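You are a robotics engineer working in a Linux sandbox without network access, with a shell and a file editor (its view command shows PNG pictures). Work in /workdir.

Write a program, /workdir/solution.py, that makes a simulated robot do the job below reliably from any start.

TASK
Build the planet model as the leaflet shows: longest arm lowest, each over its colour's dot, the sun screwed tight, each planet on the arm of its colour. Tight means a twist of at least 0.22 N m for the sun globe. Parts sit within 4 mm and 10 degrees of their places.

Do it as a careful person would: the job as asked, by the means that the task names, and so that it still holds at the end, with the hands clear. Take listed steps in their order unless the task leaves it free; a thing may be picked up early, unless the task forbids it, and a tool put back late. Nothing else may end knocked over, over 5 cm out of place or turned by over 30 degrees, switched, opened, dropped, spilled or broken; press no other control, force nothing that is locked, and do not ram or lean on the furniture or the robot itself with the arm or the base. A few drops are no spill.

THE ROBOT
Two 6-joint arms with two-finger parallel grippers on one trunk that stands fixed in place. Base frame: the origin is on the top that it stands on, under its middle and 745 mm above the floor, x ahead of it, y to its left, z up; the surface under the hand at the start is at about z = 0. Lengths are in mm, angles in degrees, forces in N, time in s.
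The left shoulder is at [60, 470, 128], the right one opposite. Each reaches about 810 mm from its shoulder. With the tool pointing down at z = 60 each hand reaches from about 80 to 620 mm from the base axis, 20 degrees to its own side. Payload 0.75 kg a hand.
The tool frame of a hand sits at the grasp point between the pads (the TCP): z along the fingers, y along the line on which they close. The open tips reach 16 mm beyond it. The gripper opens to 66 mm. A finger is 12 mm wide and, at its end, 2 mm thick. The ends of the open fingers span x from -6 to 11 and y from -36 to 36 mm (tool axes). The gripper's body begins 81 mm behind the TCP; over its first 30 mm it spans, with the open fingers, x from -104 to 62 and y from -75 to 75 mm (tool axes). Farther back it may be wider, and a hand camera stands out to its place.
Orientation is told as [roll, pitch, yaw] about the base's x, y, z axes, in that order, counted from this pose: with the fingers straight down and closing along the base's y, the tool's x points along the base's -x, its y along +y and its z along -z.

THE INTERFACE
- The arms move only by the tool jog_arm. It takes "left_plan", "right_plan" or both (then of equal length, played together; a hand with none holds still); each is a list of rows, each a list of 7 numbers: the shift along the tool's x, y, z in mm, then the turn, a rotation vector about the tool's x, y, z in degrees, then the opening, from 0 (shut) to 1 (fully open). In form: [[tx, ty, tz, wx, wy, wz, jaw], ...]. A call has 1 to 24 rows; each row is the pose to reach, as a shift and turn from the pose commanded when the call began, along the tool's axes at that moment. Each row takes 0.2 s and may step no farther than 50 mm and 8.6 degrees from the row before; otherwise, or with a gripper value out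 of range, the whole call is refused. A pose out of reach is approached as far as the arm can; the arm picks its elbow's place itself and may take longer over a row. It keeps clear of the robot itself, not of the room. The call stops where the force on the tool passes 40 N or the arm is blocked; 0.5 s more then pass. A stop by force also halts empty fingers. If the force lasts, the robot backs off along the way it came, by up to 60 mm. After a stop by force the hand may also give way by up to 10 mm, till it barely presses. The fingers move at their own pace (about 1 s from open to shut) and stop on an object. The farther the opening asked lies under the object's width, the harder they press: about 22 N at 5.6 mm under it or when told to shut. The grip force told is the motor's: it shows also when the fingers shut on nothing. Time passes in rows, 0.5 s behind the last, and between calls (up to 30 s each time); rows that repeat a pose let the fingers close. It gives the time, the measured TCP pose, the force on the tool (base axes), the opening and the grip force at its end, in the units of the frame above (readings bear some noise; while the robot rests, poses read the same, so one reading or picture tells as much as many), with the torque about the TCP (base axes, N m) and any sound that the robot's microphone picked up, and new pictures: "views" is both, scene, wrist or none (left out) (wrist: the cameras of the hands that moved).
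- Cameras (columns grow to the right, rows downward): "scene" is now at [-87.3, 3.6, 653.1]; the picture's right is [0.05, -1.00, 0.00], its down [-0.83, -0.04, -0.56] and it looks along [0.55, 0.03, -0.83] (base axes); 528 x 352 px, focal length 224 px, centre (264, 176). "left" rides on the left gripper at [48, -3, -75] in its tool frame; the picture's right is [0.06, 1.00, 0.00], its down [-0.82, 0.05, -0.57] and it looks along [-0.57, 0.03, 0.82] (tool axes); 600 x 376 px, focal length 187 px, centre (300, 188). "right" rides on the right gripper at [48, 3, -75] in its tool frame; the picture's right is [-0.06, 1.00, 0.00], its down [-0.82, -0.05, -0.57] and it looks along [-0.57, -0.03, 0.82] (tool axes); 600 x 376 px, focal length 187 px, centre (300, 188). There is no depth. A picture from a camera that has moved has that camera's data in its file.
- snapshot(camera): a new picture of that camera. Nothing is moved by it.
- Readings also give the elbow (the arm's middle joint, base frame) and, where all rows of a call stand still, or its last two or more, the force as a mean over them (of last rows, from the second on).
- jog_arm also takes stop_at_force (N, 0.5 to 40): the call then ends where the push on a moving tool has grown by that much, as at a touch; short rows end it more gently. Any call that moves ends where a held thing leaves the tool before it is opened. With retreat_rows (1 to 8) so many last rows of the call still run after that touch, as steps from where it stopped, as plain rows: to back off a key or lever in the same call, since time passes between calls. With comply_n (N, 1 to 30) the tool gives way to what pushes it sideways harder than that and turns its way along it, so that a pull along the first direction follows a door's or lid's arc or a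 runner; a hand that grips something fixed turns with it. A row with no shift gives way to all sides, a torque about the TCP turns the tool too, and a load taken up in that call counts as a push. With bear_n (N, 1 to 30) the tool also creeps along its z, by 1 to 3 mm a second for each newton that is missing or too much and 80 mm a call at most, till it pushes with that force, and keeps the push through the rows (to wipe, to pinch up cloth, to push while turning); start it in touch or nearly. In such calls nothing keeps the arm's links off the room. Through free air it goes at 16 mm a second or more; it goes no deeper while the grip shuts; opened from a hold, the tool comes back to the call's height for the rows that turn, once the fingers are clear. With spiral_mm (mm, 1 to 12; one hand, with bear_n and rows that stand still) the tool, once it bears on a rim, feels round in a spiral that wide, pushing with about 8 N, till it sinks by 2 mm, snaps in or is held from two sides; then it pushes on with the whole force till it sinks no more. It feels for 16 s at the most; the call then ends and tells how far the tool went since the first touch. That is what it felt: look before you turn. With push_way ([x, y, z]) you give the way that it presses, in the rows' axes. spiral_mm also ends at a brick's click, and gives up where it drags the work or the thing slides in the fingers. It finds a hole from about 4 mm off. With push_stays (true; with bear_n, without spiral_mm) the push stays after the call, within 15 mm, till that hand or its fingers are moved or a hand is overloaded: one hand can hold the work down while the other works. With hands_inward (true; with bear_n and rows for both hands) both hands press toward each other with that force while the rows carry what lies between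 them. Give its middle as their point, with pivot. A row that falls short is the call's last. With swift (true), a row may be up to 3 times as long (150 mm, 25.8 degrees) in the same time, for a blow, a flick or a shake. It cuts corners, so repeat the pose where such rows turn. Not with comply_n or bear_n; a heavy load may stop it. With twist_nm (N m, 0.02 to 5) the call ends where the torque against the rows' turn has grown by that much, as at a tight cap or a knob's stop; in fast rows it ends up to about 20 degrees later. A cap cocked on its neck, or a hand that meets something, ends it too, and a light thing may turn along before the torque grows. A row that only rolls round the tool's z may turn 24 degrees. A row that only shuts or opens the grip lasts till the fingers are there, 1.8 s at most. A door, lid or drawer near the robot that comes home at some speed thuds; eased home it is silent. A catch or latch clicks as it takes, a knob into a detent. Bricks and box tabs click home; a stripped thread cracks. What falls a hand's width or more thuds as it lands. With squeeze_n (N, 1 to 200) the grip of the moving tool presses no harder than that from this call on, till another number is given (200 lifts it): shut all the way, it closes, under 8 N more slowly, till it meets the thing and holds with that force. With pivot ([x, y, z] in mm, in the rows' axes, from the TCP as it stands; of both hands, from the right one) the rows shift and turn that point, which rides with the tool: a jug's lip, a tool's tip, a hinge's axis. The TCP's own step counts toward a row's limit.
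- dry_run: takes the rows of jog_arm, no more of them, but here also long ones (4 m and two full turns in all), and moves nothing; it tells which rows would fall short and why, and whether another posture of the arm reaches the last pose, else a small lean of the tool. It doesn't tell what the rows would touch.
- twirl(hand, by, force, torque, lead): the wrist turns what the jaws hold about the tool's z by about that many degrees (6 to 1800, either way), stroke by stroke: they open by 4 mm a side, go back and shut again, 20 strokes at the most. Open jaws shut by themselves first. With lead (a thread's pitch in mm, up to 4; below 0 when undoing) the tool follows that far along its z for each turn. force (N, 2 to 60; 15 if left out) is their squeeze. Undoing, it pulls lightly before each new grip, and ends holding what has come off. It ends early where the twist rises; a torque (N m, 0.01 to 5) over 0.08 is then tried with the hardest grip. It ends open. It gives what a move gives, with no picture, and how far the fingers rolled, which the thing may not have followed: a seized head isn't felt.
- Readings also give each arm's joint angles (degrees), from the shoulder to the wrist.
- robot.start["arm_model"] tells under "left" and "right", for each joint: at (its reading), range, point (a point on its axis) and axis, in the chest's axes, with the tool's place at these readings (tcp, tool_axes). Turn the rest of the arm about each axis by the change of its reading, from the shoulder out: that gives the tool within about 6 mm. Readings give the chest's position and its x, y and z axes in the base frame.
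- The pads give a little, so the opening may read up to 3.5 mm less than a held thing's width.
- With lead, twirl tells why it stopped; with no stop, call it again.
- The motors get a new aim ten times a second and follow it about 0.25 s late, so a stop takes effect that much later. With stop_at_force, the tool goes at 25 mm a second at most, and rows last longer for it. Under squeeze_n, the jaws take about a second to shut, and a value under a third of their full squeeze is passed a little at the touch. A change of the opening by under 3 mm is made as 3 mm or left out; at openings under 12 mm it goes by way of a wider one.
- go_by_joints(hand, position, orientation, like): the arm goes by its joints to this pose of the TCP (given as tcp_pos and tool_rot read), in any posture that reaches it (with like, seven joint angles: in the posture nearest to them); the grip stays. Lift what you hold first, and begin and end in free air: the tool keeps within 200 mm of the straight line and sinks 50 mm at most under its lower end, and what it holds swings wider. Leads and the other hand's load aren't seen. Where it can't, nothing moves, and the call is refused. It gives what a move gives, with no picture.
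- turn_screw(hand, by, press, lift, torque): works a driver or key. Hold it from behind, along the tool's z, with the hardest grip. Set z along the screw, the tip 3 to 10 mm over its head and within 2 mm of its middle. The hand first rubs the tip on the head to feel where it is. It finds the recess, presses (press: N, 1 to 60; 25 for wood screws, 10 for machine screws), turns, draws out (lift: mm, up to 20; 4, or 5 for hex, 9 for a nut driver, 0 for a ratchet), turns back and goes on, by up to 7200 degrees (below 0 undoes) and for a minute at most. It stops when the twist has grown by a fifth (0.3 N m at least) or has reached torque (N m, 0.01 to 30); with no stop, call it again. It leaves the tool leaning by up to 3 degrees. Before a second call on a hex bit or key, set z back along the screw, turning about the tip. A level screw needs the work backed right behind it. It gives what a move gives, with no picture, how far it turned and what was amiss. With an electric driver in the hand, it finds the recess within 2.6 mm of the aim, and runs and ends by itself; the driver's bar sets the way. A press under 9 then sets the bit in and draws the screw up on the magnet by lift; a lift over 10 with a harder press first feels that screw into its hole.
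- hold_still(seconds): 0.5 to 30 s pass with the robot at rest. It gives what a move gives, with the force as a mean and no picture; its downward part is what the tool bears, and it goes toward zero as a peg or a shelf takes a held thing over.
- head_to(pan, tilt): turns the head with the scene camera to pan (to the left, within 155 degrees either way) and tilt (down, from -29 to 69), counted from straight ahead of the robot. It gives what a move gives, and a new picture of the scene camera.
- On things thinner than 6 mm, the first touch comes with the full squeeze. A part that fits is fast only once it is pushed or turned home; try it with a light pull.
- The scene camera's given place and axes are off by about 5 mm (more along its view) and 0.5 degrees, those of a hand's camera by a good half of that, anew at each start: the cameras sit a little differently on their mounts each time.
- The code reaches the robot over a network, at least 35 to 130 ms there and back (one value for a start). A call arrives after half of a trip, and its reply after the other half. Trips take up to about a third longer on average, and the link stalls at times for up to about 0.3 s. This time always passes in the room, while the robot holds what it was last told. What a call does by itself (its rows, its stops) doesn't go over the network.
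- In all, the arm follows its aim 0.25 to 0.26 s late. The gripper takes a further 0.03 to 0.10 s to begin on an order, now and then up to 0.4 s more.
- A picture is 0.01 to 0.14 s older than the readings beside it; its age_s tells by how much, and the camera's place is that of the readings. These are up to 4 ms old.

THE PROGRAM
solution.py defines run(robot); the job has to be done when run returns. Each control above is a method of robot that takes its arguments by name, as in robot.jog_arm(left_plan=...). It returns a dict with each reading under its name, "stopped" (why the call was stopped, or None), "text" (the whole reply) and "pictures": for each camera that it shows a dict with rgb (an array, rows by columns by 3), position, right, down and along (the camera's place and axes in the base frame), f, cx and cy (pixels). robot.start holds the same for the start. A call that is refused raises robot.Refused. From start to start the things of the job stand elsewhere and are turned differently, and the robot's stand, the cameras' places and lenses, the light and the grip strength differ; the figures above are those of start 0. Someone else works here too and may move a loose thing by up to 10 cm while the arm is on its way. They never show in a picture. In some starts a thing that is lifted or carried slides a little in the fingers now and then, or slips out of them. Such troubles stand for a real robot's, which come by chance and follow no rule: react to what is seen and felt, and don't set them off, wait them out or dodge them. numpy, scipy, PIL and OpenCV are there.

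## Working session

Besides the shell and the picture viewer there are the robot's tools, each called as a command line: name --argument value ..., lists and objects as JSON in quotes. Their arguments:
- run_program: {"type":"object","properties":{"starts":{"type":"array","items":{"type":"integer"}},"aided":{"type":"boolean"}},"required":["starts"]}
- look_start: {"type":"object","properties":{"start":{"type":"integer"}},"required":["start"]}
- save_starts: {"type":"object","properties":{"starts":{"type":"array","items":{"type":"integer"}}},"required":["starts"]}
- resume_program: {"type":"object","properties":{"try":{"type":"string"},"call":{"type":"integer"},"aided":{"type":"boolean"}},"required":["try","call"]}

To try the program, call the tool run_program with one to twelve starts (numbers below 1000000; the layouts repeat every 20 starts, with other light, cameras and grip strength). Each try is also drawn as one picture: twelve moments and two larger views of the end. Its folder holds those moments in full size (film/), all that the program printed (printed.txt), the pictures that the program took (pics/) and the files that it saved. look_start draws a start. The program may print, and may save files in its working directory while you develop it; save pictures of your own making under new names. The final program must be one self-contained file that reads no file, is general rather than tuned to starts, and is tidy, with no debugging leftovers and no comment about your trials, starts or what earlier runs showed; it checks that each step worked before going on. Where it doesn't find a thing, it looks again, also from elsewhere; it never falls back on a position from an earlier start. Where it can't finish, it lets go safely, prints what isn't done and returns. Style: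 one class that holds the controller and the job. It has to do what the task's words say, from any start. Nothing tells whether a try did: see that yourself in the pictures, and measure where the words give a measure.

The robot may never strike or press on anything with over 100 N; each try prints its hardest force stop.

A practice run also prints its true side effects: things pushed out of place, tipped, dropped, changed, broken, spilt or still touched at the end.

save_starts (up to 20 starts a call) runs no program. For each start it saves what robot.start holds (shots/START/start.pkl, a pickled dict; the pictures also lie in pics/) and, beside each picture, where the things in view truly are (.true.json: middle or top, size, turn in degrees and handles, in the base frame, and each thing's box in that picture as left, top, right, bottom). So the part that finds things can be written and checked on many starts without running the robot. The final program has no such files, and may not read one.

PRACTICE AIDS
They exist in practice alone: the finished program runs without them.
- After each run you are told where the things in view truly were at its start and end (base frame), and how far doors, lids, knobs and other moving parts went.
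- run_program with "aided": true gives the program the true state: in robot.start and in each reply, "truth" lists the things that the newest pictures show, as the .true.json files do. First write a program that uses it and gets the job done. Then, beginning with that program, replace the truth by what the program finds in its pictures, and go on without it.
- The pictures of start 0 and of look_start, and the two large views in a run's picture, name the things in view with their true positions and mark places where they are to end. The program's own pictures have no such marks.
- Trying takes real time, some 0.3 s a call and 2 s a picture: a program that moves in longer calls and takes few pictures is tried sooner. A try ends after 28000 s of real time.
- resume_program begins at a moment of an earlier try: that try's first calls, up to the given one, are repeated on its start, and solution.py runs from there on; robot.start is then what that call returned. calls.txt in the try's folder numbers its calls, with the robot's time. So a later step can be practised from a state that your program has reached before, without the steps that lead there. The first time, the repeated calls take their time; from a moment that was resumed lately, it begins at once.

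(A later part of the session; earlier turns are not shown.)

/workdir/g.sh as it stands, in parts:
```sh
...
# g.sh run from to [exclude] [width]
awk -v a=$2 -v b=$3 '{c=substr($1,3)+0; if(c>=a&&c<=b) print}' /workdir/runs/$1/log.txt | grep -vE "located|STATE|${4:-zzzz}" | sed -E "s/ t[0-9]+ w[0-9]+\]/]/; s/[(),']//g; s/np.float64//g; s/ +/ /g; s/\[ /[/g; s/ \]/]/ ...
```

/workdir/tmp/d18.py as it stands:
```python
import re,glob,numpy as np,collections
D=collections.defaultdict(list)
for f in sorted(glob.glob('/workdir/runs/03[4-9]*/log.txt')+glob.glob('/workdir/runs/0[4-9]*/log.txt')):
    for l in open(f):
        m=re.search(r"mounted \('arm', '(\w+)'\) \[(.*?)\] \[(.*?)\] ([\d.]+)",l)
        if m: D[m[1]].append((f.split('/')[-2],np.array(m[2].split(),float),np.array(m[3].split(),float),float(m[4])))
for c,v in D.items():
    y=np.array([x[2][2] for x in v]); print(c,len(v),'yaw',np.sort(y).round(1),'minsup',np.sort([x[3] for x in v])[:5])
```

run_program --starts '[31,32,34,37,38,39,42,45,47,48,49,56]' --aided true

```text
start 31: the program ran to its end; ended at 1753 s after 1076 calls; force stops 0; side effects: none; picture: runs/044_start31/film.png
truly, at the start (base frame, mm): planet model base middle [360.0, 159.0, 60.0], turned 89.0 degrees; purple planet arm middle [290.0, 411.0, 55.0], turned -6.0 degrees; neptune globe middle [440.0, -215.0, 29.0], turned 180.0 degrees; teal planet arm middle [240.0, 539.0, 50.0], turned 2.0 degrees; uranus globe middle [292.0, -342.0, 20.0], turned -59.0 degrees; yellow planet arm middle [292.0, 357.0, 44.0], turned -1.0 degrees; saturn globe middle [338.0, -116.0, 31.0], turned -99.0 degrees; orange planet arm middle [272.0, 471.0, 39.0], turned -6.0 degrees; jupiter globe middle [421.0, -82.0, 26.0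], turned -175.0 degrees; red planet arm middle [437.0, 453.0, 33.0], turned 174.0 degrees; mars globe middle [295.0, -265.0, 23.0], turned -12.0 degrees; blue planet arm middle [431.0, 337.0, 28.0], turned 174.0 degrees; earth globe middle [340.0, -295.0, 27.0], turned -180.0 degrees; white planet arm middle [457.0, 509.0, 22.0], turned 174.0 degrees; venus globe middle [237.0, -178.0, 25.0], turned -108.0 degrees; grey planet arm middle [450.0, 393.0, 17.0], turned 174.0 degrees
truly, at the end (base frame, mm): planet model base middle [263.0, 15.0, 60.0], turned 148.0 degrees; purple planet arm middle [200.0, 55.0, 65.0], turned 148.0 degrees; neptune globe middle [131.0, 98.0, 121.0], turned -118.0 degrees; teal planet arm middle [320.0, -20.0, 71.0], turned -32.0 degrees; uranus globe middle [382.0, -59.0, 121.0], turned -42.0 degrees; yellow planet arm middle [261.0, -44.0, 76.0], turned -93.0 degrees; saturn globe middle [258.0, -109.0, 124.0], turned -119.0 degrees; orange planet arm middle [265.0, 66.0, 82.0], turned 88.0 degrees; jupiter globe middle [268.0, 123.0, 127.0], turned 152.0 degrees; red planet arm middle [225.0, -5.0, 87.0], turned -152.0 degrees; mars globe middle [182.0, -28.0, 116.0], turned -49.0 degrees; blue planet arm middle [295.0, 32.0, 92.0], turned 28.0 degrees; earth globe middle [332.0, 52.0, 118.0], turned -160.0 degrees; white planet arm middle [238.0, 31.0, 98.0], turned 147.0 degrees; venus globe middle [208.0, 50.0, 118.0], turned -121.0 degrees; grey planet arm middle [283.0, 2.0, 103.0], turned -33.0 degrees
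The planet model is built.

start 32: the program ran to its end; ended at 1578 s after 964 calls; force stops 0; side effects: none; picture: runs/044_start32/film.png
truly, at the start (base frame, mm): planet model base middle [244.0, 8.0, 60.0], turned -92.0 degrees; purple planet arm middle [305.0, 299.0, 55.0], turned 1.0 degrees; neptune globe middle [500.0, -180.0, 19.0], turned 163.0 degrees; teal planet arm middle [296.0, 415.0, 50.0], turned 1.0 degrees; uranus globe middle [224.0, -324.0, 28.0], turned 9.0 degrees; yellow planet arm middle [290.0, 241.0, 44.0], turned 1.0 degrees; saturn globe middle [340.0, -315.0, 33.0], turned 180.0 degrees; orange planet arm middle [280.0, 357.0, 39.0], turned 1.0 degrees; jupiter globe middle [487.0, -259.0, 34.0], turned 65.0 degrees; red planet arm middle [433.0, 182.0, 30.0], turned -37.0 degrees; mars globe middle [278.0, -303.0, 23.0], turned 112.0 degrees; blue planet arm middle [434.0, 260.0, 28.0], turned 179.0 degrees; earth globe middle [427.0, -220.0, 24.0], turned 144.0 degrees; white planet arm middle [459.0, 417.0, 22.0], turned -179.0 degrees; venus globe middle [262.0, -380.0, 25.0], turned 177.0 degrees; grey planet arm middle [467.0, 301.0, 17.0], turned -179.0 degrees
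truly, at the end (base frame, mm): planet model base middle [258.0, -16.0, 60.0], turned 148.0 degrees; purple planet arm middle [195.0, 24.0, 65.0], turned 147.0 degrees; neptune globe middle [127.0, 68.0, 121.0], turned -110.0 degrees; teal planet arm middle [315.0, -51.0, 71.0], turned -31.0 degrees; uranus globe middle [378.0, -89.0, 121.0], turned -7.0 degrees; yellow planet arm middle [256.0, -75.0, 76.0], turned -92.0 degrees; saturn globe middle [254.0, -140.0, 124.0], turned -133.0 degrees; orange planet arm middle [259.0, 35.0, 82.0], turned 89.0 degrees; jupiter globe middle [260.0, 92.0, 127.0], turned 94.0 degrees; red planet arm middle [220.0, -36.0, 87.0], turned -152.0 degrees; mars globe middle [177.0, -59.0, 116.0], turned 159.0 degrees; blue planet arm middle [290.0, 1.0, 92.0], turned 28.0 degrees; earth globe middle [328.0, 21.0, 118.0], turned 52.0 degrees; white planet arm middle [233.0, 0.0, 98.0], turned 147.0 degrees; venus globe middle [203.0, 19.0, 118.0], turned -157.0 degrees; grey planet arm middle [278.0, -29.0, 103.0], turned -32.0 degrees
The planet model is built.

start 34: the program ran to its end; ended at 1628 s after 976 calls; force stops 0; side effects: none; picture: runs/044_start34/film.png
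truly, at the start (base frame, mm): planet model base middle [292.0, 64.0, 60.0], turned -92.0 degrees; purple planet arm middle [284.0, 351.0, 55.0], turned 2.0 degrees; neptune globe middle [497.0, -164.0, 19.0], turned 170.0 degrees; teal planet arm middle [273.0, 467.0, 50.0], turned 2.0 degrees; uranus globe middle [168.0, -280.0, 20.0], turned 98.0 degrees; yellow planet arm middle [269.0, 293.0, 44.0], turned 2.0 degrees; saturn globe middle [340.0, -265.0, 33.0], turned 180.0 degrees; orange planet arm middle [258.0, 408.0, 39.0], turned 2.0 degrees; jupiter globe middle [437.0, -152.0, 22.0], turned 28.0 degrees; red planet arm middle [424.0, 413.0, 33.0], turned -178.0 degrees; mars globe middle [281.0, -389.0, 15.0], turned -87.0 degrees; blue planet arm middle [466.0, 256.0, 28.0], turned -46.0 degrees; earth globe middle [329.0, -321.0, 25.0], turned 26.0 degrees; white planet arm middle [436.0, 471.0, 22.0], turned -178.0 degrees; venus globe middle [155.0, -191.0, 17.0], turned 83.0 degrees; grey planet arm middle [446.0, 355.0, 17.0], turned -178.0 degrees
truly, at the end (base frame, mm): planet model base middle [262.0, -13.0, 60.0], turned 147.0 degrees; purple planet arm middle [200.0, 28.0, 65.0], turned 146.0 degrees; neptune globe middle [132.0, 73.0, 121.0], turned -101.0 degrees; teal planet arm middle [318.0, -49.0, 71.0], turned -33.0 degrees; uranus globe middle [379.0, -89.0, 121.0], turned 104.0 degrees; yellow planet arm middle [258.0, -72.0, 76.0], turned -93.0 degrees; saturn globe middle [255.0, -137.0, 124.0], turned -133.0 degrees; orange planet arm middle [264.0, 38.0, 82.0], turned 87.0 degrees; jupiter globe middle [267.0, 95.0, 127.0], turned -179.0 degrees; red planet arm middle [223.0, -33.0, 87.0], turned -153.0 degrees; mars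 globe middle [180.0, -55.0, 116.0], turned -90.0 degrees; blue planet arm middle [294.0, 3.0, 92.0], turned 27.0 degrees; earth globe middle [332.0, 23.0, 118.0], turned 32.0 degrees; white planet arm middle [237.0, 3.0, 98.0], turned 147.0 degrees; venus globe middle [207.0, 23.0, 118.0], turned 58.0 degrees; grey planet arm middle [281.0, -26.0, 103.0], turned -34.0 degrees
The planet model is built.

start 37: the program ran to its end; ended at 1509 s after 904 calls; force stops 0; side effects: none; picture: runs/044_start37/film.png
truly, at the start (base frame, mm): planet model base middle [273.0, 90.0, 60.0], turned 114.0 degrees; purple planet arm middle [290.0, 366.0, 55.0], turned -3.0 degrees; neptune globe middle [384.0, -137.0, 19.0], turned 126.0 degrees; teal planet arm middle [288.0, 483.0, 50.0], turned -3.0 degrees; uranus globe middle [145.0, -356.0, 20.0], turned 111.0 degrees; yellow planet arm middle [271.0, 309.0, 44.0], turned -3.0 degrees; saturn globe middle [340.0, -265.0, 33.0], turned -180.0 degrees; orange planet arm middle [269.0, 426.0, 39.0], turned -3.0 degrees; jupiter globe middle [427.0, -229.0, 34.0], turned 16.0 degrees; red planet arm middle [435.0, 417.0, 33.0], turned 177.0 degrees; mars globe middle [311.0, -188.0, 23.0], turned 139.0 degrees; blue planet arm middle [436.0, 301.0, 28.0], turned 177.0 degrees; earth globe middle [340.0, -345.0, 27.0], turned -180.0 degrees; white planet arm middle [451.0, 474.0, 22.0], turned 177.0 degrees; venus globe middle [220.0, -203.0, 25.0], turned -154.0 degrees; grey planet arm middle [452.0, 358.0, 17.0], turned 177.0 degrees
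truly, at the end (base frame, mm): planet model base middle [273.0, -15.0, 60.0], turned 150.0 degrees; purple planet arm middle [209.0, 23.0, 65.0], turned 149.0 degrees; neptune globe middle [139.0, 65.0, 121.0], turned 133.0 degrees; teal planet arm middle [331.0, -49.0, 71.0], turned -30.0 degrees; uranus globe middle [394.0, -85.0, 121.0], turned -111.0 degrees; yellow planet arm middle [272.0, -74.0, 76.0], turned -90.0 degrees; saturn globe middle [272.0, -139.0, 124.0], turned -141.0 degrees; orange planet arm middle [273.0, 36.0, 82.0], turned 90.0 degrees; jupiter globe middle [273.0, 93.0, 127.0], turned 25.0 degrees; red planet arm middle [236.0, -37.0, 87.0], turned -150.0 degrees; mars globe middle [193.0, -61.0, 116.0], turned 167.0 degrees; blue planet arm middle [304.0, 3.0, 92.0], turned 30.0 degrees; earth globe middle [342.0, 24.0, 118.0], turned -115.0 degrees; white planet arm middle [248.0, 1.0, 98.0], turned 148.0 degrees; venus globe middle [217.0, 19.0, 118.0], turned -166.0 degrees; grey planet arm middle [293.0, -27.0, 103.0], turned -31.0 degrees
The planet model is built.

start 38: the program ran to its end; ended at 1588 s after 994 calls; force stops 0; side effects: none; picture: runs/044_start38/film.png
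truly, at the start (base frame, mm): planet model base middle [352.0, 25.0, 60.0], turned -80.0 degrees; purple planet arm middle [275.0, 357.0, 55.0], turned 0.0 degrees; neptune globe middle [440.0, -265.0, 29.0], turned 180.0 degrees; teal planet arm middle [268.0, 473.0, 50.0], turned 0.0 degrees; uranus globe middle [299.0, -198.0, 28.0], turned -115.0 degrees; yellow planet arm middle [259.0, 299.0, 44.0], turned 0.0 degrees; saturn globe middle [340.0, -265.0, 33.0], turned 180.0 degrees; orange planet arm middle [252.0, 415.0, 39.0], turned 0.0 degrees; jupiter globe middle [413.0, -212.0, 34.0], turned -110.0 degrees; red planet arm middle [418.0, 414.0, 33.0], turned 180.0 degrees; blue planet arm middle [424.0, 298.0, 28.0], turned 180.0 degrees; earth globe middle [507.0, -225.0, 9.0], turned -135.0 degrees; white planet arm middle [431.0, 472.0, 22.0], turned 180.0 degrees; venus globe middle [277.0, -265.0, 25.0], turned -117.0 degrees; grey planet arm middle [437.0, 356.0, 17.0], turned 180.0 degrees; mercury globe middle [488.0, -158.0, 22.0], turned 163.0 degrees
truly, at the end (base frame, mm): planet model base middle [265.0, -10.0, 60.0], turned 148.0 degrees; purple planet arm middle [201.0, 30.0, 65.0], turned 148.0 degrees; neptune globe middle [133.0, 73.0, 121.0], turned -103.0 degrees; teal planet arm middle [321.0, -45.0, 71.0], turned -32.0 degrees; uranus globe middle [384.0, -83.0, 121.0], turned -108.0 degrees; yellow planet arm middle [263.0, -68.0, 76.0], turned -92.0 degrees; saturn globe middle [261.0, -133.0, 124.0], turned -132.0 degrees; orange planet arm middle [266.0, 41.0, 82.0], turned 88.0 degrees; jupiter globe middle [267.0, 99.0, 127.0], turned -61.0 degrees; red planet arm middle [227.0, -29.0, 87.0], turned -152.0 degrees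; mars globe middle [183.0, -52.0, 116.0], turned 14.0 degrees; blue planet arm middle [297.0, 7.0, 92.0], turned 28.0 degrees; earth globe middle [334.0, 27.0, 118.0], turned -59.0 degrees; white planet arm middle [240.0, 7.0, 98.0], turned 147.0 degrees; venus globe middle [210.0, 27.0, 118.0], turned -109.0 degrees; grey planet arm middle [284.0, -22.0, 103.0], turned -33.0 degrees
The planet model is built.

start 39: the program ran to its end; ended at 1561 s after 943 calls; force stops 0; side effects: none; picture: runs/044_start39/film.png
truly, at the start (base frame, mm): planet model base middle [247.0, 99.0, 60.0], turned 59.0 degrees; purple planet arm middle [303.0, 409.0, 55.0], turned 1.0 degrees; neptune globe middle [440.0, -215.0, 29.0], turned 180.0 degrees; teal planet arm middle [293.0, 524.0, 50.0], turned 1.0 degrees; uranus globe middle [207.0, -228.0, 28.0], turned 144.0 degrees; yellow planet arm middle [288.0, 350.0, 44.0], turned 1.0 degrees; saturn globe middle [340.0, -215.0, 33.0], turned 180.0 degrees; orange planet arm middle [278.0, 466.0, 39.0], turned 1.0 degrees; jupiter globe middle [466.0, -91.0, 26.0], turned 7.0 degrees; red planet arm middle [445.0, 469.0, 33.0], turned -179.0 degrees; mars globe middle [241.0, -183.0, 23.0], turned 23.0 degrees; blue planet arm middle [453.0, 353.0, 28.0], turned -179.0 degrees; earth globe middle [332.0, -331.0, 25.0], turned 55.0 degrees; white planet arm middle [457.0, 527.0, 22.0], turned -179.0 degrees; venus globe middle [234.0, -352.0, 9.0], turned 33.0 degrees; grey planet arm middle [465.0, 411.0, 17.0], turned -179.0 degrees
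truly, at the end (base frame, mm): planet model base middle [256.0, 19.0, 60.0], turned 149.0 degrees; purple planet arm middle [192.0, 59.0, 65.0], turned 148.0 degrees; neptune globe middle [124.0, 103.0, 121.0], turned -102.0 degrees; teal planet arm middle [313.0, -15.0, 71.0], turned -31.0 degrees; uranus globe middle [375.0, -53.0, 121.0], turned 131.0 degrees; yellow planet arm middle [254.0, -39.0, 76.0], turned -91.0 degrees; saturn globe middle [252.0, -105.0, 124.0], turned -151.0 degrees; orange planet arm middle [256.0, 70.0, 82.0], turned 89.0 degrees; jupiter globe middle [257.0, 128.0, 127.0], turned 7.0 degrees; red planet arm middle [218.0, -1.0, 87.0], turned -151.0 degrees; mars globe middle [175.0, -25.0, 116.0], turned 43.0 degrees; blue planet arm middle [288.0, 37.0, 92.0], turned 29.0 degrees; earth globe middle [325.0, 57.0, 118.0], turned 76.0 degrees; white planet arm middle [230.0, 35.0, 98.0], turned 148.0 degrees; venus globe middle [199.0, 54.0, 118.0], turned -139.0 degrees; grey planet arm middle [276.0, 7.0, 103.0], turned -32.0 degrees
The planet model is built.

start 42: the program ran to its end; ended at 1922 s after 1221 calls; force stops 0; side effects: none; picture: runs/044_start42/film.png
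truly, at the start (base frame, mm): planet model base middle [311.0, -67.0, 60.0], turned 73.0 degrees; purple planet arm middle [263.0, 249.0, 55.0], turned -4.0 degrees; neptune globe middle [360.0, -309.0, 27.0], turned -7.0 degrees; teal planet arm middle [224.0, 377.0, 50.0], turned -7.0 degrees; uranus globe middle [165.0, -393.0, 20.0], turned 112.0 degrees; yellow planet arm middle [192.0, 200.0, 44.0], turned 172.0 degrees; saturn globe middle [340.0, -365.0, 33.0], turned 180.0 degrees; orange planet arm middle [243.0, 308.0, 39.0], turned -4.0 degrees; jupiter globe middle [440.0, -234.0, 26.0], turned -79.0 degrees; red planet arm middle [341.0, 155.0, 34.0], turned 104.0 degrees; mars globe middle [175.0, -272.0, 7.0], turned 78.0 degrees; blue planet arm middle [436.0, 150.0, 29.0], turned 45.0 degrees; earth globe middle [494.0, -331.0, 17.0], turned -15.0 degrees; white planet arm middle [426.0, 355.0, 22.0], turned 176.0 degrees; venus globe middle [200.0, -318.0, 25.0], turned -64.0 degrees; grey planet arm middle [425.0, 239.0, 17.0], turned 176.0 degrees
truly, at the end (base frame, mm): planet model base middle [264.0, -11.0, 60.0], turned 142.0 degrees; purple planet arm middle [206.0, 36.0, 65.0], turned 141.0 degrees; neptune globe middle [143.0, 87.0, 121.0], turned 109.0 degrees; teal planet arm middle [317.0, -52.0, 71.0], turned -38.0 degrees; uranus globe middle [375.0, -96.0, 121.0], turned 134.0 degrees; yellow planet arm middle [256.0, -69.0, 76.0], turned -98.0 degrees; saturn globe middle [248.0, -134.0, 124.0], turned -165.0 degrees; orange planet arm middle [271.0, 39.0, 82.0], turned 82.0 degrees; jupiter globe middle [278.0, 96.0, 127.0], turned -47.0 degrees; red planet arm middle [225.0, -28.0, 87.0], turned -157.0 degrees; mars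 globe middle [179.0, -47.0, 116.0], turned -85.0 degrees; blue planet arm middle [298.0, 3.0, 92.0], turned 23.0 degrees; earth globe middle [337.0, 19.0, 118.0], turned 65.0 degrees; white planet arm middle [241.0, 7.0, 98.0], turned 141.0 degrees; venus globe middle [213.0, 30.0, 118.0], turned -61.0 degrees; grey planet arm middle [282.0, -26.0, 103.0], turned -38.0 degrees
The planet model is built.

start 45: the program ran to its end; ended at 1578 s after 1014 calls; force stops 0; side effects: none; picture: runs/044_start45/film.png
truly, at the start (base frame, mm): planet model base middle [266.0, 121.0, 60.0], turned -116.0 degrees; purple planet arm middle [277.0, 426.0, 55.0], turned -2.0 degrees; neptune globe middle [440.0, -215.0, 29.0], turned 180.0 degrees; teal planet arm middle [274.0, 542.0, 50.0], turned -2.0 degrees; uranus globe middle [146.0, -215.0, 20.0], turned -24.0 degrees; yellow planet arm middle [258.0, 369.0, 44.0], turned -2.0 degrees; saturn globe middle [340.0, -215.0, 33.0], turned 180.0 degrees; orange planet arm middle [255.0, 485.0, 39.0], turned -2.0 degrees; jupiter globe middle [428.0, -86.0, 26.0], turned -2.0 degrees; red planet arm middle [421.0, 478.0, 33.0], turned 178.0 degrees; mars globe middle [144.0, -293.0, 15.0], turned -41.0 degrees; blue planet arm middle [395.0, 361.0, 28.0], turned -19.0 degrees; earth globe middle [340.0, -295.0, 27.0], turned 180.0 degrees; white planet arm middle [437.0, 535.0, 22.0], turned 178.0 degrees; venus globe middle [215.0, -314.0, 25.0], turned -129.0 degrees; grey planet arm middle [438.0, 419.0, 17.0], turned 178.0 degrees
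truly, at the end (base frame, mm): planet model base middle [266.0, 19.0, 60.0], turned 142.0 degrees; purple planet arm middle [208.0, 65.0, 65.0], turned 141.0 degrees; neptune globe middle [144.0, 116.0, 121.0], turned -119.0 degrees; teal planet arm middle [319.0, -22.0, 71.0], turned -38.0 degrees; uranus globe middle [377.0, -67.0, 121.0], turned -43.0 degrees; yellow planet arm middle [258.0, -40.0, 76.0], turned -98.0 degrees; saturn globe middle [249.0, -105.0, 124.0], turned -145.0 degrees; orange planet arm middle [273.0, 69.0, 82.0], turned 83.0 degrees; jupiter globe middle [280.0, 126.0, 127.0], turned -40.0 degrees; red planet arm middle [227.0, 2.0, 87.0], turned -158.0 degrees; mars globe middle [181.0, -16.0, 116.0], turned -18.0 degrees; blue planet arm middle [300.0, 32.0, 92.0], turned 22.0 degrees; earth globe middle [339.0, 48.0, 118.0], turned -120.0 degrees; white planet arm middle [243.0, 37.0, 98.0], turned 142.0 degrees; venus globe middle [214.0, 59.0, 118.0], turned -127.0 degrees; grey planet arm middle [284.0, 4.0, 103.0], turned -39.0 degrees
The planet model is built.

start 47: the program ran to its end; ended at 1761 s after 1108 calls; force stops 0; side effects: none; picture: runs/044_start47/film.png
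truly, at the start (base frame, mm): planet model base middle [311.0, -6.0, 60.0], turned 158.0 degrees; purple planet arm middle [284.0, 248.0, 55.0], turned -2.0 degrees; neptune globe middle [403.0, -232.0, 19.0], turned 145.0 degrees; teal planet arm middle [280.0, 364.0, 50.0], turned -2.0 degrees; uranus globe middle [286.0, -271.0, 28.0], turned -104.0 degrees; yellow planet arm middle [267.0, 191.0, 44.0], turned -2.0 degrees; saturn globe middle [340.0, -365.0, 33.0], turned -180.0 degrees; orange planet arm middle [139.0, 260.0, 31.0], turned -93.0 degrees; jupiter globe middle [488.0, -253.0, 34.0], turned 20.0 degrees; red planet arm middle [429.0, 301.0, 33.0], turned 178.0 degrees; mars globe middle [178.0, -441.0, 15.0], turned -28.0 degrees; blue planet arm middle [431.0, 185.0, 28.0], turned 178.0 degrees; earth globe middle [399.0, -324.0, 25.0], turned -83.0 degrees; white planet arm middle [443.0, 359.0, 22.0], turned 178.0 degrees; venus globe middle [265.0, -331.0, 25.0], turned -98.0 degrees; grey planet arm middle [446.0, 243.0, 17.0], turned 178.0 degrees
truly, at the end (base frame, mm): planet model base middle [272.0, -21.0, 60.0], turned 146.0 degrees; purple planet arm middle [211.0, 22.0, 65.0], turned 145.0 degrees; neptune globe middle [145.0, 69.0, 121.0], turned -150.0 degrees; teal planet arm middle [327.0, -58.0, 71.0], turned -34.0 degrees; uranus globe middle [388.0, -99.0, 121.0], turned -96.0 degrees; yellow planet arm middle [268.0, -80.0, 76.0], turned -94.0 degrees; saturn globe middle [263.0, -144.0, 124.0], turned -124.0 degrees; orange planet arm middle [275.0, 30.0, 82.0], turned 86.0 degrees; jupiter globe middle [279.0, 87.0, 127.0], turned 47.0 degrees; red planet arm middle [234.0, -40.0, 87.0], turned -154.0 degrees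; mars globe middle [190.0, -61.0, 116.0], turned -157.0 degrees; blue planet arm middle [305.0, -5.0, 92.0], turned 26.0 degrees; earth globe middle [343.0, 13.0, 118.0], turned -15.0 degrees; white planet arm middle [248.0, -4.0, 98.0], turned 145.0 degrees; venus globe middle [218.0, 17.0, 118.0], turned -83.0 degrees; grey planet arm middle [291.0, -34.0, 103.0], turned -35.0 degrees
The planet model is built.

start 48: the program ran to its end; ended at 1461 s after 903 calls; force stops 0; side effects: none; picture: runs/044_start48/film.png
truly, at the start (base frame, mm): planet model base middle [326.0, -76.0, 60.0], turned -96.0 degrees; purple planet arm middle [302.0, 247.0, 55.0], turned 0.0 degrees; neptune globe middle [421.0, -314.0, 27.0], turned 131.0 degrees; teal planet arm middle [293.0, 363.0, 50.0], turned 0.0 degrees; uranus globe middle [186.0, -366.0, 20.0], turned 3.0 degrees; yellow planet arm middle [286.0, 188.0, 44.0], turned 0.0 degrees; saturn globe middle [340.0, -365.0, 33.0], turned 180.0 degrees; orange planet arm middle [121.0, 244.0, 31.0], turned -104.0 degrees; jupiter globe middle [488.0, -334.0, 34.0], turned -8.0 degrees; red planet arm middle [443.0, 305.0, 33.0], turned -180.0 degrees; mars globe middle [273.0, -291.0, 23.0], turned -174.0 degrees; blue planet arm middle [451.0, 189.0, 28.0], turned -180.0 degrees; earth globe middle [448.0, -257.0, 25.0], turned -43.0 degrees; white planet arm middle [456.0, 363.0, 22.0], turned -180.0 degrees; venus globe middle [209.0, -310.0, 25.0], turned -132.0 degrees; grey planet arm middle [463.0, 247.0, 17.0], turned -180.0 degrees
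truly, at the end (base frame, mm): planet model base middle [257.0, -16.0, 60.0], turned 144.0 degrees; purple planet arm middle [199.0, 30.0, 65.0], turned 142.0 degrees; neptune globe middle [135.0, 80.0, 121.0], turned -136.0 degrees; teal planet arm middle [311.0, -56.0, 71.0], turned -36.0 degrees; uranus globe middle [370.0, -100.0, 121.0], turned -113.0 degrees; yellow planet arm middle [250.0, -75.0, 76.0], turned -97.0 degrees; saturn globe middle [243.0, -139.0, 124.0], turned -118.0 degrees; orange planet arm middle [263.0, 34.0, 82.0], turned 84.0 degrees; jupiter globe middle [269.0, 91.0, 127.0], turned 28.0 degrees; red planet arm middle [218.0, -34.0, 87.0], turned -156.0 degrees; mars globe middle [173.0, -53.0, 116.0], turned -130.0 degrees; blue planet arm middle [291.0, -2.0, 92.0], turned 23.0 degrees; earth globe middle [329.0, 15.0, 118.0], turned 10.0 degrees; white planet arm middle [234.0, 2.0, 98.0], turned 143.0 degrees; venus globe middle [205.0, 24.0, 118.0], turned -130.0 degrees; grey planet arm middle [276.0, -31.0, 103.0], turned -37.0 degrees
The planet model is built.

start 49: the program ran to its end; ended at 1505 s after 969 calls; force stops 0; side effects: none; picture: runs/044_start49/film.png
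truly, at the start (base frame, mm): planet model base middle [244.0, -44.0, 60.0], turned -78.0 degrees; purple planet arm middle [104.0, 316.0, 47.0], turned -118.0 degrees; neptune globe middle [390.0, -293.0, 27.0], turned 61.0 degrees; teal planet arm middle [277.0, 362.0, 50.0], turned 0.0 degrees; uranus globe middle [181.0, -400.0, 20.0], turned 15.0 degrees; yellow planet arm middle [269.0, 188.0, 44.0], turned 0.0 degrees; saturn globe middle [369.0, -227.0, 23.0], turned -87.0 degrees; orange planet arm middle [254.0, 262.0, 39.0], turned -153.0 degrees; jupiter globe middle [487.0, -285.0, 34.0], turned -149.0 degrees; red planet arm middle [427.0, 304.0, 33.0], turned -180.0 degrees; mars globe middle [295.0, -470.0, 23.0], turned 84.0 degrees; blue planet arm middle [441.0, 158.0, 29.0], turned 124.0 degrees; earth globe middle [434.0, -323.0, 25.0], turned 6.0 degrees; white planet arm middle [440.0, 362.0, 22.0], turned -180.0 degrees; venus globe middle [261.0, -345.0, 25.0], turned 73.0 degrees; grey planet arm middle [447.0, 246.0, 17.0], turned -180.0 degrees
truly, at the end (base frame, mm): planet model base middle [260.0, -16.0, 60.0], turned 141.0 degrees; purple planet arm middle [203.0, 32.0, 65.0], turned 140.0 degrees; neptune globe middle [141.0, 84.0, 121.0], turned 134.0 degrees; teal planet arm middle [312.0, -58.0, 71.0], turned -39.0 degrees; uranus globe middle [369.0, -104.0, 121.0], turned -127.0 degrees; yellow planet arm middle [251.0, -75.0, 76.0], turned -99.0 degrees; saturn globe middle [241.0, -139.0, 124.0], turned -44.0 degrees; orange planet arm middle [267.0, 34.0, 82.0], turned 82.0 degrees; jupiter globe middle [276.0, 90.0, 127.0], turned -127.0 degrees; red planet arm middle [220.0, -32.0, 87.0], turned -159.0 degrees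; mars globe middle [175.0, -50.0, 116.0], turned 141.0 degrees; blue planet arm middle [294.0, -3.0, 92.0], turned 21.0 degrees; earth globe middle [333.0, 12.0, 118.0], turned 48.0 degrees; white planet arm middle [237.0, 3.0, 98.0], turned 141.0 degrees; venus globe middle [209.0, 25.0, 118.0], turned 95.0 degrees; grey planet arm middle [278.0, -31.0, 103.0], turned -40.0 degrees
The planet model is built.

start 56: the program ran to its end; ended at 1342 s after 823 calls; force stops 0; side effects: none; picture: runs/044_start56/film.png
truly, at the start (base frame, mm): planet model base middle [308.0, 67.0, 60.0], turned 65.0 degrees; purple planet arm middle [285.0, 359.0, 55.0], turned -3.0 degrees; neptune globe middle [450.0, -209.0, 27.0], turned -180.0 degrees; teal planet arm middle [283.0, 476.0, 50.0], turned -3.0 degrees; uranus globe middle [271.0, -193.0, 28.0], turned -45.0 degrees; yellow planet arm middle [103.0, 283.0, 36.0], turned -91.0 degrees; saturn globe middle [340.0, -265.0, 33.0], turned -180.0 degrees; orange planet arm middle [264.0, 418.0, 39.0], turned -3.0 degrees; jupiter globe middle [396.0, -162.0, 34.0], turned -45.0 degrees; red planet arm middle [430.0, 410.0, 33.0], turned 177.0 degrees; mars globe middle [148.0, -271.0, 15.0], turned -1.0 degrees; blue planet arm middle [362.0, 249.0, 22.0], turned 177.0 degrees; earth globe middle [395.0, -235.0, 25.0], turned 73.0 degrees; white planet arm middle [446.0, 468.0, 22.0], turned 177.0 degrees; venus globe middle [209.0, -288.0, 25.0], turned 135.0 degrees; grey planet arm middle [473.0, 266.0, 17.0], turned -175.0 degrees
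truly, at the end (base frame, mm): planet model base middle [244.0, -21.0, 60.0], turned 24.0 degrees; purple planet arm middle [312.0, 10.0, 65.0], turned 24.0 degrees; neptune globe middle [386.0, 44.0, 121.0], turned 164.0 degrees; teal planet arm middle [183.0, -48.0, 71.0], turned -156.0 degrees; uranus globe middle [115.0, -77.0, 121.0], turned 9.0 degrees; yellow planet arm middle [197.0, 14.0, 76.0], turned 144.0 degrees; saturn globe middle [144.0, 53.0, 124.0], turned -85.0 degrees; orange planet arm middle [285.0, -51.0, 82.0], turned -36.0 degrees; jupiter globe middle [331.0, -85.0, 127.0], turned -31.0 degrees; red planet arm middle [248.0, 22.0, 87.0], turned 84.0 degrees; mars globe middle [253.0, 71.0, 116.0], turned -7.0 degrees; blue planet arm middle [240.0, -57.0, 92.0], turned -96.0 degrees; earth globe middle [236.0, -99.0, 118.0], turned 107.0 degrees; white planet arm middle [271.0, -9.0, 98.0], turned 24.0 degrees; venus globe middle [304.0, 6.0, 118.0], turned -153.0 degrees; grey planet arm middle [223.0, -30.0, 103.0], turned -156.0 degrees
The planet model is built.
```

```bash
cd /workdir; ls runs | tail -14 | tr '\n' ' '; grep -H "TROUBLE\|END" runs/044*/log.txt | sed -E 's/runs.044_start//; s/.log.txt//; s/ t[0-9]+ w[0-9]+//' | cut -c1-130; python tmp/d18.py | cut -c1-200 | head -3; grep -h "tighten" runs/044*/log.txt | sed -E 's/.*tighten//; s/ +/ /g' | awk '{print $1,$2,$(NF-3),$(NF-2),$(NF-1),$NF}'
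```

```text
043_start43 043_start53 044_start31 044_start32 044_start34 044_start37 044_start38 044_start39 044_start42 044_start45 044_start47 044_start48 044_start49 044_start56 31:[c36 v29] TROUBLE the right camera doesn't see the base
31:[c804 v190] TROUBLE the red globe is no longer where it was
37:[c83 v37] TROUBLE the base has been moved
38:[c798 v170] TROUBLE the orange globe isn't seated
39:[c773 v166] TROUBLE the orange globe has moved in the fingers
39:[c782 v169] TROUBLE the orange globe has moved in the fingers
42:[c56 v31] TROUBLE the right hand was stopped: stopped in row 10 (right hand): the held thing left the tool; the commanded pose 
42:[c893 v181] TROUBLE the orange globe has moved in the fingers
47:[c522 v118] TROUBLE the fingers missed the grey globe
47:[c578 v131] TROUBLE the grey globe has moved in the fingers
47:[c602 v136] TROUBLE the right hand was stopped: out of reach
48:[c301 v83] TROUBLE the left hand was stopped: stopped in row 3 (left hand): the held thing left the tool; the commanded pose is
49:[c102 v35] TROUBLE the left hand was stopped: stopped in row 9 (left hand): the held thing left the tool; the commanded pose is
purple 45 yaw [-2.8 -1.4 -1.2 -1.1 -1.  -0.9 -0.9 -0.9 -0.8 -0.8 -0.8 -0.7 -0.7 -0.7
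 -0.7 -0.7 -0.6 -0.6 -0.6 -0.5 -0.5 -0.5 -0.5 -0.5 -0.4 -0.3 -0.3 -0.2
 -0.2 -0.2 -0.1 -0.1 -0.   0.   0.1  0.2  0.2  0.2  0.3  0.3  0.3  0.4
0.04 26.6 0.22 0.26 0.33 0.34]
0.06 12.2 0.2 0.3 0.34 0.36]
0.05 12.6 0.26 0.27 0.29 0.37]
0.06 34.7 0.32 0.29 0.32 0.37]
0.06 9.9 [0. 0.24 0.32 0.37]
0.06 13.0 0.32 0.32 0.4 ]
0.11 282.3 -0.14 -0.1 -0.12 -0.11
0.07 9.7 [0. 0.25 0.36 0.36]
0.08 17.1 0.3 0.34 0.4 ]
0.06 13.8 0.26 0.29 0.32 0.35]
0.06 11.1 0.3 0.34 0.4 ]
0.07 19.6 0.27 0.34 0.3 0.39]
0.06 11.8 0.22 0.3 0.31 0.36]
```

```bash
cd /workdir; cat > tmp/d27.py <<'E'
import re,glob,sys
# per try: picks and insertion tries for each part
for f in sorted(glob.glob('/workdir/runs/%s/log.txt'%sys.argv[1])):
    out=[];p=t=0
    for l in open(f):
        p+=' gripped ' in l and 'base' not in l; t+=' try ' in l or ' settled ' in l
        m=re.search(r"mounted \('(\w+)', '(\w+)'\)",l)
        if m: out.append(f"{m[2][:2]}{p}/{t}"); p=t=0
    print(f.split('/')[-2][9:],*out)
E
python tmp/d27.py '044*'
```

```text
31 pu1/1 te1/1 ye1/3 or1/1 re1/1 bl1/1 wh1/2 gr1/1 su2/3 gr1/1 wh1/3 bl1/2 re2/1 or1/3 ye1/2 te1/1 pu1/1
32 pu1/1 te1/1 ye1/1 or1/1 re1/1 bl1/1 wh1/1 gr1/1 su2/1 gr1/2 wh1/1 bl3/2 re1/1 or1/2 ye1/5 te1/1 pu1/1
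34 pu1/1 te2/1 ye1/1 or1/1 re1/1 bl1/1 wh1/1 gr1/2 su1/1 gr1/1 wh1/2 bl1/2 re1/1 or2/3 ye1/1 te1/2 pu1/1
37 pu2/1 te1/1 ye1/1 or1/1 re1/1 bl1/1 wh1/1 gr1/1 su1/1 gr1/1 wh1/1 bl1/1 re1/1 or1/1 ye1/3 te1/1 pu1/2
38 pu1/1 te1/3 ye1/1 or1/2 re1/1 bl1/3 wh1/1 gr1/1 su1/1 gr1/1 wh1/2 bl2/1 re1/1 or1/1 ye1/2 te1/4 pu1/2
39 pu1/2 te1/1 ye1/1 or1/1 re1/1 bl1/1 wh1/1 gr1/1 su2/2 gr1/1 wh1/2 bl1/3 re1/1 or1/2 ye1/1 te1/2 pu1/1
42 pu1/1 te2/1 ye1/1 or1/1 re1/1 bl1/1 wh1/1 gr1/1 su1/1 gr1/1 wh1/2 bl1/3 re3/1 or1/5 ye1/2 te3/2 pu1/2
45 pu2/1 te1/2 ye1/2 or2/1 re1/1 bl1/1 wh1/1 gr1/1 su1/1 gr1/1 wh1/1 bl1/1 re1/3 or1/1 ye1/3 te1/1 pu1/1
47 pu1/1 te1/1 ye1/1 or1/1 re1/1 bl1/2 wh1/1 gr1/1 su1/1 gr4/1 wh1/2 bl1/1 re2/2 or1/2 ye1/1 te1/3 pu1/2
48 pu1/1 te1/1 ye1/1 or1/1 re1/1 bl1/1 wh2/1 gr1/1 su1/1 gr1/2 wh1/1 bl1/1 re1/2 or1/1 ye1/3 te1/1 pu1/2
49 pu3/1 te1/1 ye1/1 or1/1 re1/1 bl1/1 wh1/1 gr1/1 su1/3 gr1/2 wh1/1 bl1/1 re1/1 or1/2 ye1/2 te1/3 pu1/2
56 pu1/1 te1/1 ye1/1 or1/1 re1/1 bl1/1 wh1/1 gr1/1 su1/1 gr1/1 wh1/2 bl1/1 re1/1 or1/1 ye1/2 te1/3 pu1/1
```

```bash
cd /workdir; grep -E "sighting|TROUBLE" runs/044_start31/log.txt | sed -E 's/ t[0-9]+ w[0-9]+//; s/ +/ /g' | cut -c1-60 | head -34; for r in runs/044*; do echo -n "${r: -2}:$(grep -c '] sighting left' $r/log.txt)/$(grep -c '] sighting right' $r/log.txt) "; done; echo; grep -l "282.3" runs/044*/log.txt; grep -hE " sun \[|tighten" $(grep -l "tighten 0.11 282.3" runs/044*/log.txt) | cut -c1-150
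```

```text
[c13 v8] sighting left 8 [2] [362.74 157.5 ] [-0.06 0.02 0.0
[c14 v9] sighting left 7 [6] [360.31 155.18] [-0.08 -0.29 0.
[c15 v10] sighting left 8 [10] [360.32 155.84] [-0.08 -0.48 
[c16 v11] sighting left 8 [16] [360.24 155.46] [-0.08 -0.5 0
[c17 v12] sighting left 8 [18] [360.32 155.67] [-0.08 -0.35 
[c18 v13] sighting left 7 [21] [360.36 155.61] [-0.08 -0.36 
[c19 v14] sighting left 7 [24] [360.36 155.71] [-0.08 -0.32 
[c20 v15] sighting left 7 [26] [360.33 155.74] [-0.08 -0.32 
[c29 v22] no sighting right
[c30 v23] no sighting right
[c31 v24] no sighting right
[c32 v25] no sighting right
[c33 v26] no sighting right
[c34 v27] sighting right 6 [6] [361.63 172.24] [ 0. 0.16 0.1
[c35 v28] sighting right 6 [12] [355.56 170.88] [-0. 0.06 -0
[c36 v29] sighting right 8 [19] [355.24 170.89] [-0.01 0.1 -
[c36 v29] TROUBLE the right camera doesn't see the base
[c52 v37] sighting left 8 [3] [362.86 157.07] [-0.06 0.01 0.
[c53 v38] sighting left 8 [6] [360.51 154.91] [-0.09 -0.23 0
[c54 v39] sighting left 8 [13] [360.36 155.65] [-0.08 -0.53 
[c55 v40] sighting left 8 [20] [360.03 155.56] [-0.08 -0.52 
[c56 v41] sighting left 8 [22] [360.16 155.58] [-0.08 -0.48 
[c57 v42] sighting left 7 [26] [360.24 155.78] [-0.08 -0.37 
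[c58 v43] sighting left 7 [34] [360.31 155.89] [-0.08 -0.3 0
[c59 v44] sighting left 7 [40] [360.23 155.91] [-0.08 -0.33 
[c68 v51] sighting right 8 [7] [354.05 170.51] [-0.01 0.18 0
[c69 v52] sighting right 7 [10] [353.46 170.47] [-0.01 0.2 0
[c70 v53] sighting right 7 [14] [355.79 169.83] [-0. -0.26 0
[c71 v54] sighting right 7 [19] [355.05 170.33] [-0.01 -0.37
[c72 v55] sighting right 8 [21] [355.03 170.34] [-0.01 -0.38
[c73 v56] sighting right 6 [33] [355.05 170.56] [-0.01 -0.28
[c74 v57] sighting right 6 [45] [355.3 170.63] [-0.01 -0.34 
[c75 v58] sighting right 6 [51] [355.04 170.61] [-0.01 -0.15
[c804 v190] TROUBLE the red globe is no longer where it was
31:16/11 32:8/8 34:8/8 37:8/8 38:8/8 39:8/8 42:8/8 45:8/8 47:8/8 48:8/8 49:8/8 56:8/8 
runs/044_start42/log.txt
[c38 v29 t112 w122] peg sun [ 0.18 -0.14  0.97] 0.43 23.99 0.0
[c451 v106 t836 w880] peg sun [0. 0. 1.] 0.0 25.16 8.0
[c483 v114 t885 w924] sun [  0.32  -0.27 147.82] 0.85
[c494 v115 t912 w971] sun [  0.36  -0.36 147.72] 0.85
[c539 v115 t954 w1103] tighten 0.11 282.3 [ 0.   -0.04 -0.03  0.01 -0.02 -0.06  0.01 -0.03  0.04 -0.02 -0.02  0.01 -0.02 -0.03 -0.04 -0.03  0.   -0.02
[c545 v116 t966 w1121] sun [  0.48  -0.4  146.52] 0.85
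[c556 v117 t995 w1171] sun [  0.4   -0.25 145.35] 0.85
[c564 v118 t1019 w1215] sun [  0.3   -0.34 144.6 ] 0.86
[c572 v119 t1043 w1261] sun [  0.26  -0.24 143.73] 0.85
[c583 v120 t1059 w1295] sun [  0.37  -0.31 143.45] 0.86
[c589 v120 t1067 w1314] tighten 0.07 9.7 [0.   0.25 0.36 0.36]
[c594 v121 t1071 w1324] sun [  0.37  -0.31 143.46] 0.85
```

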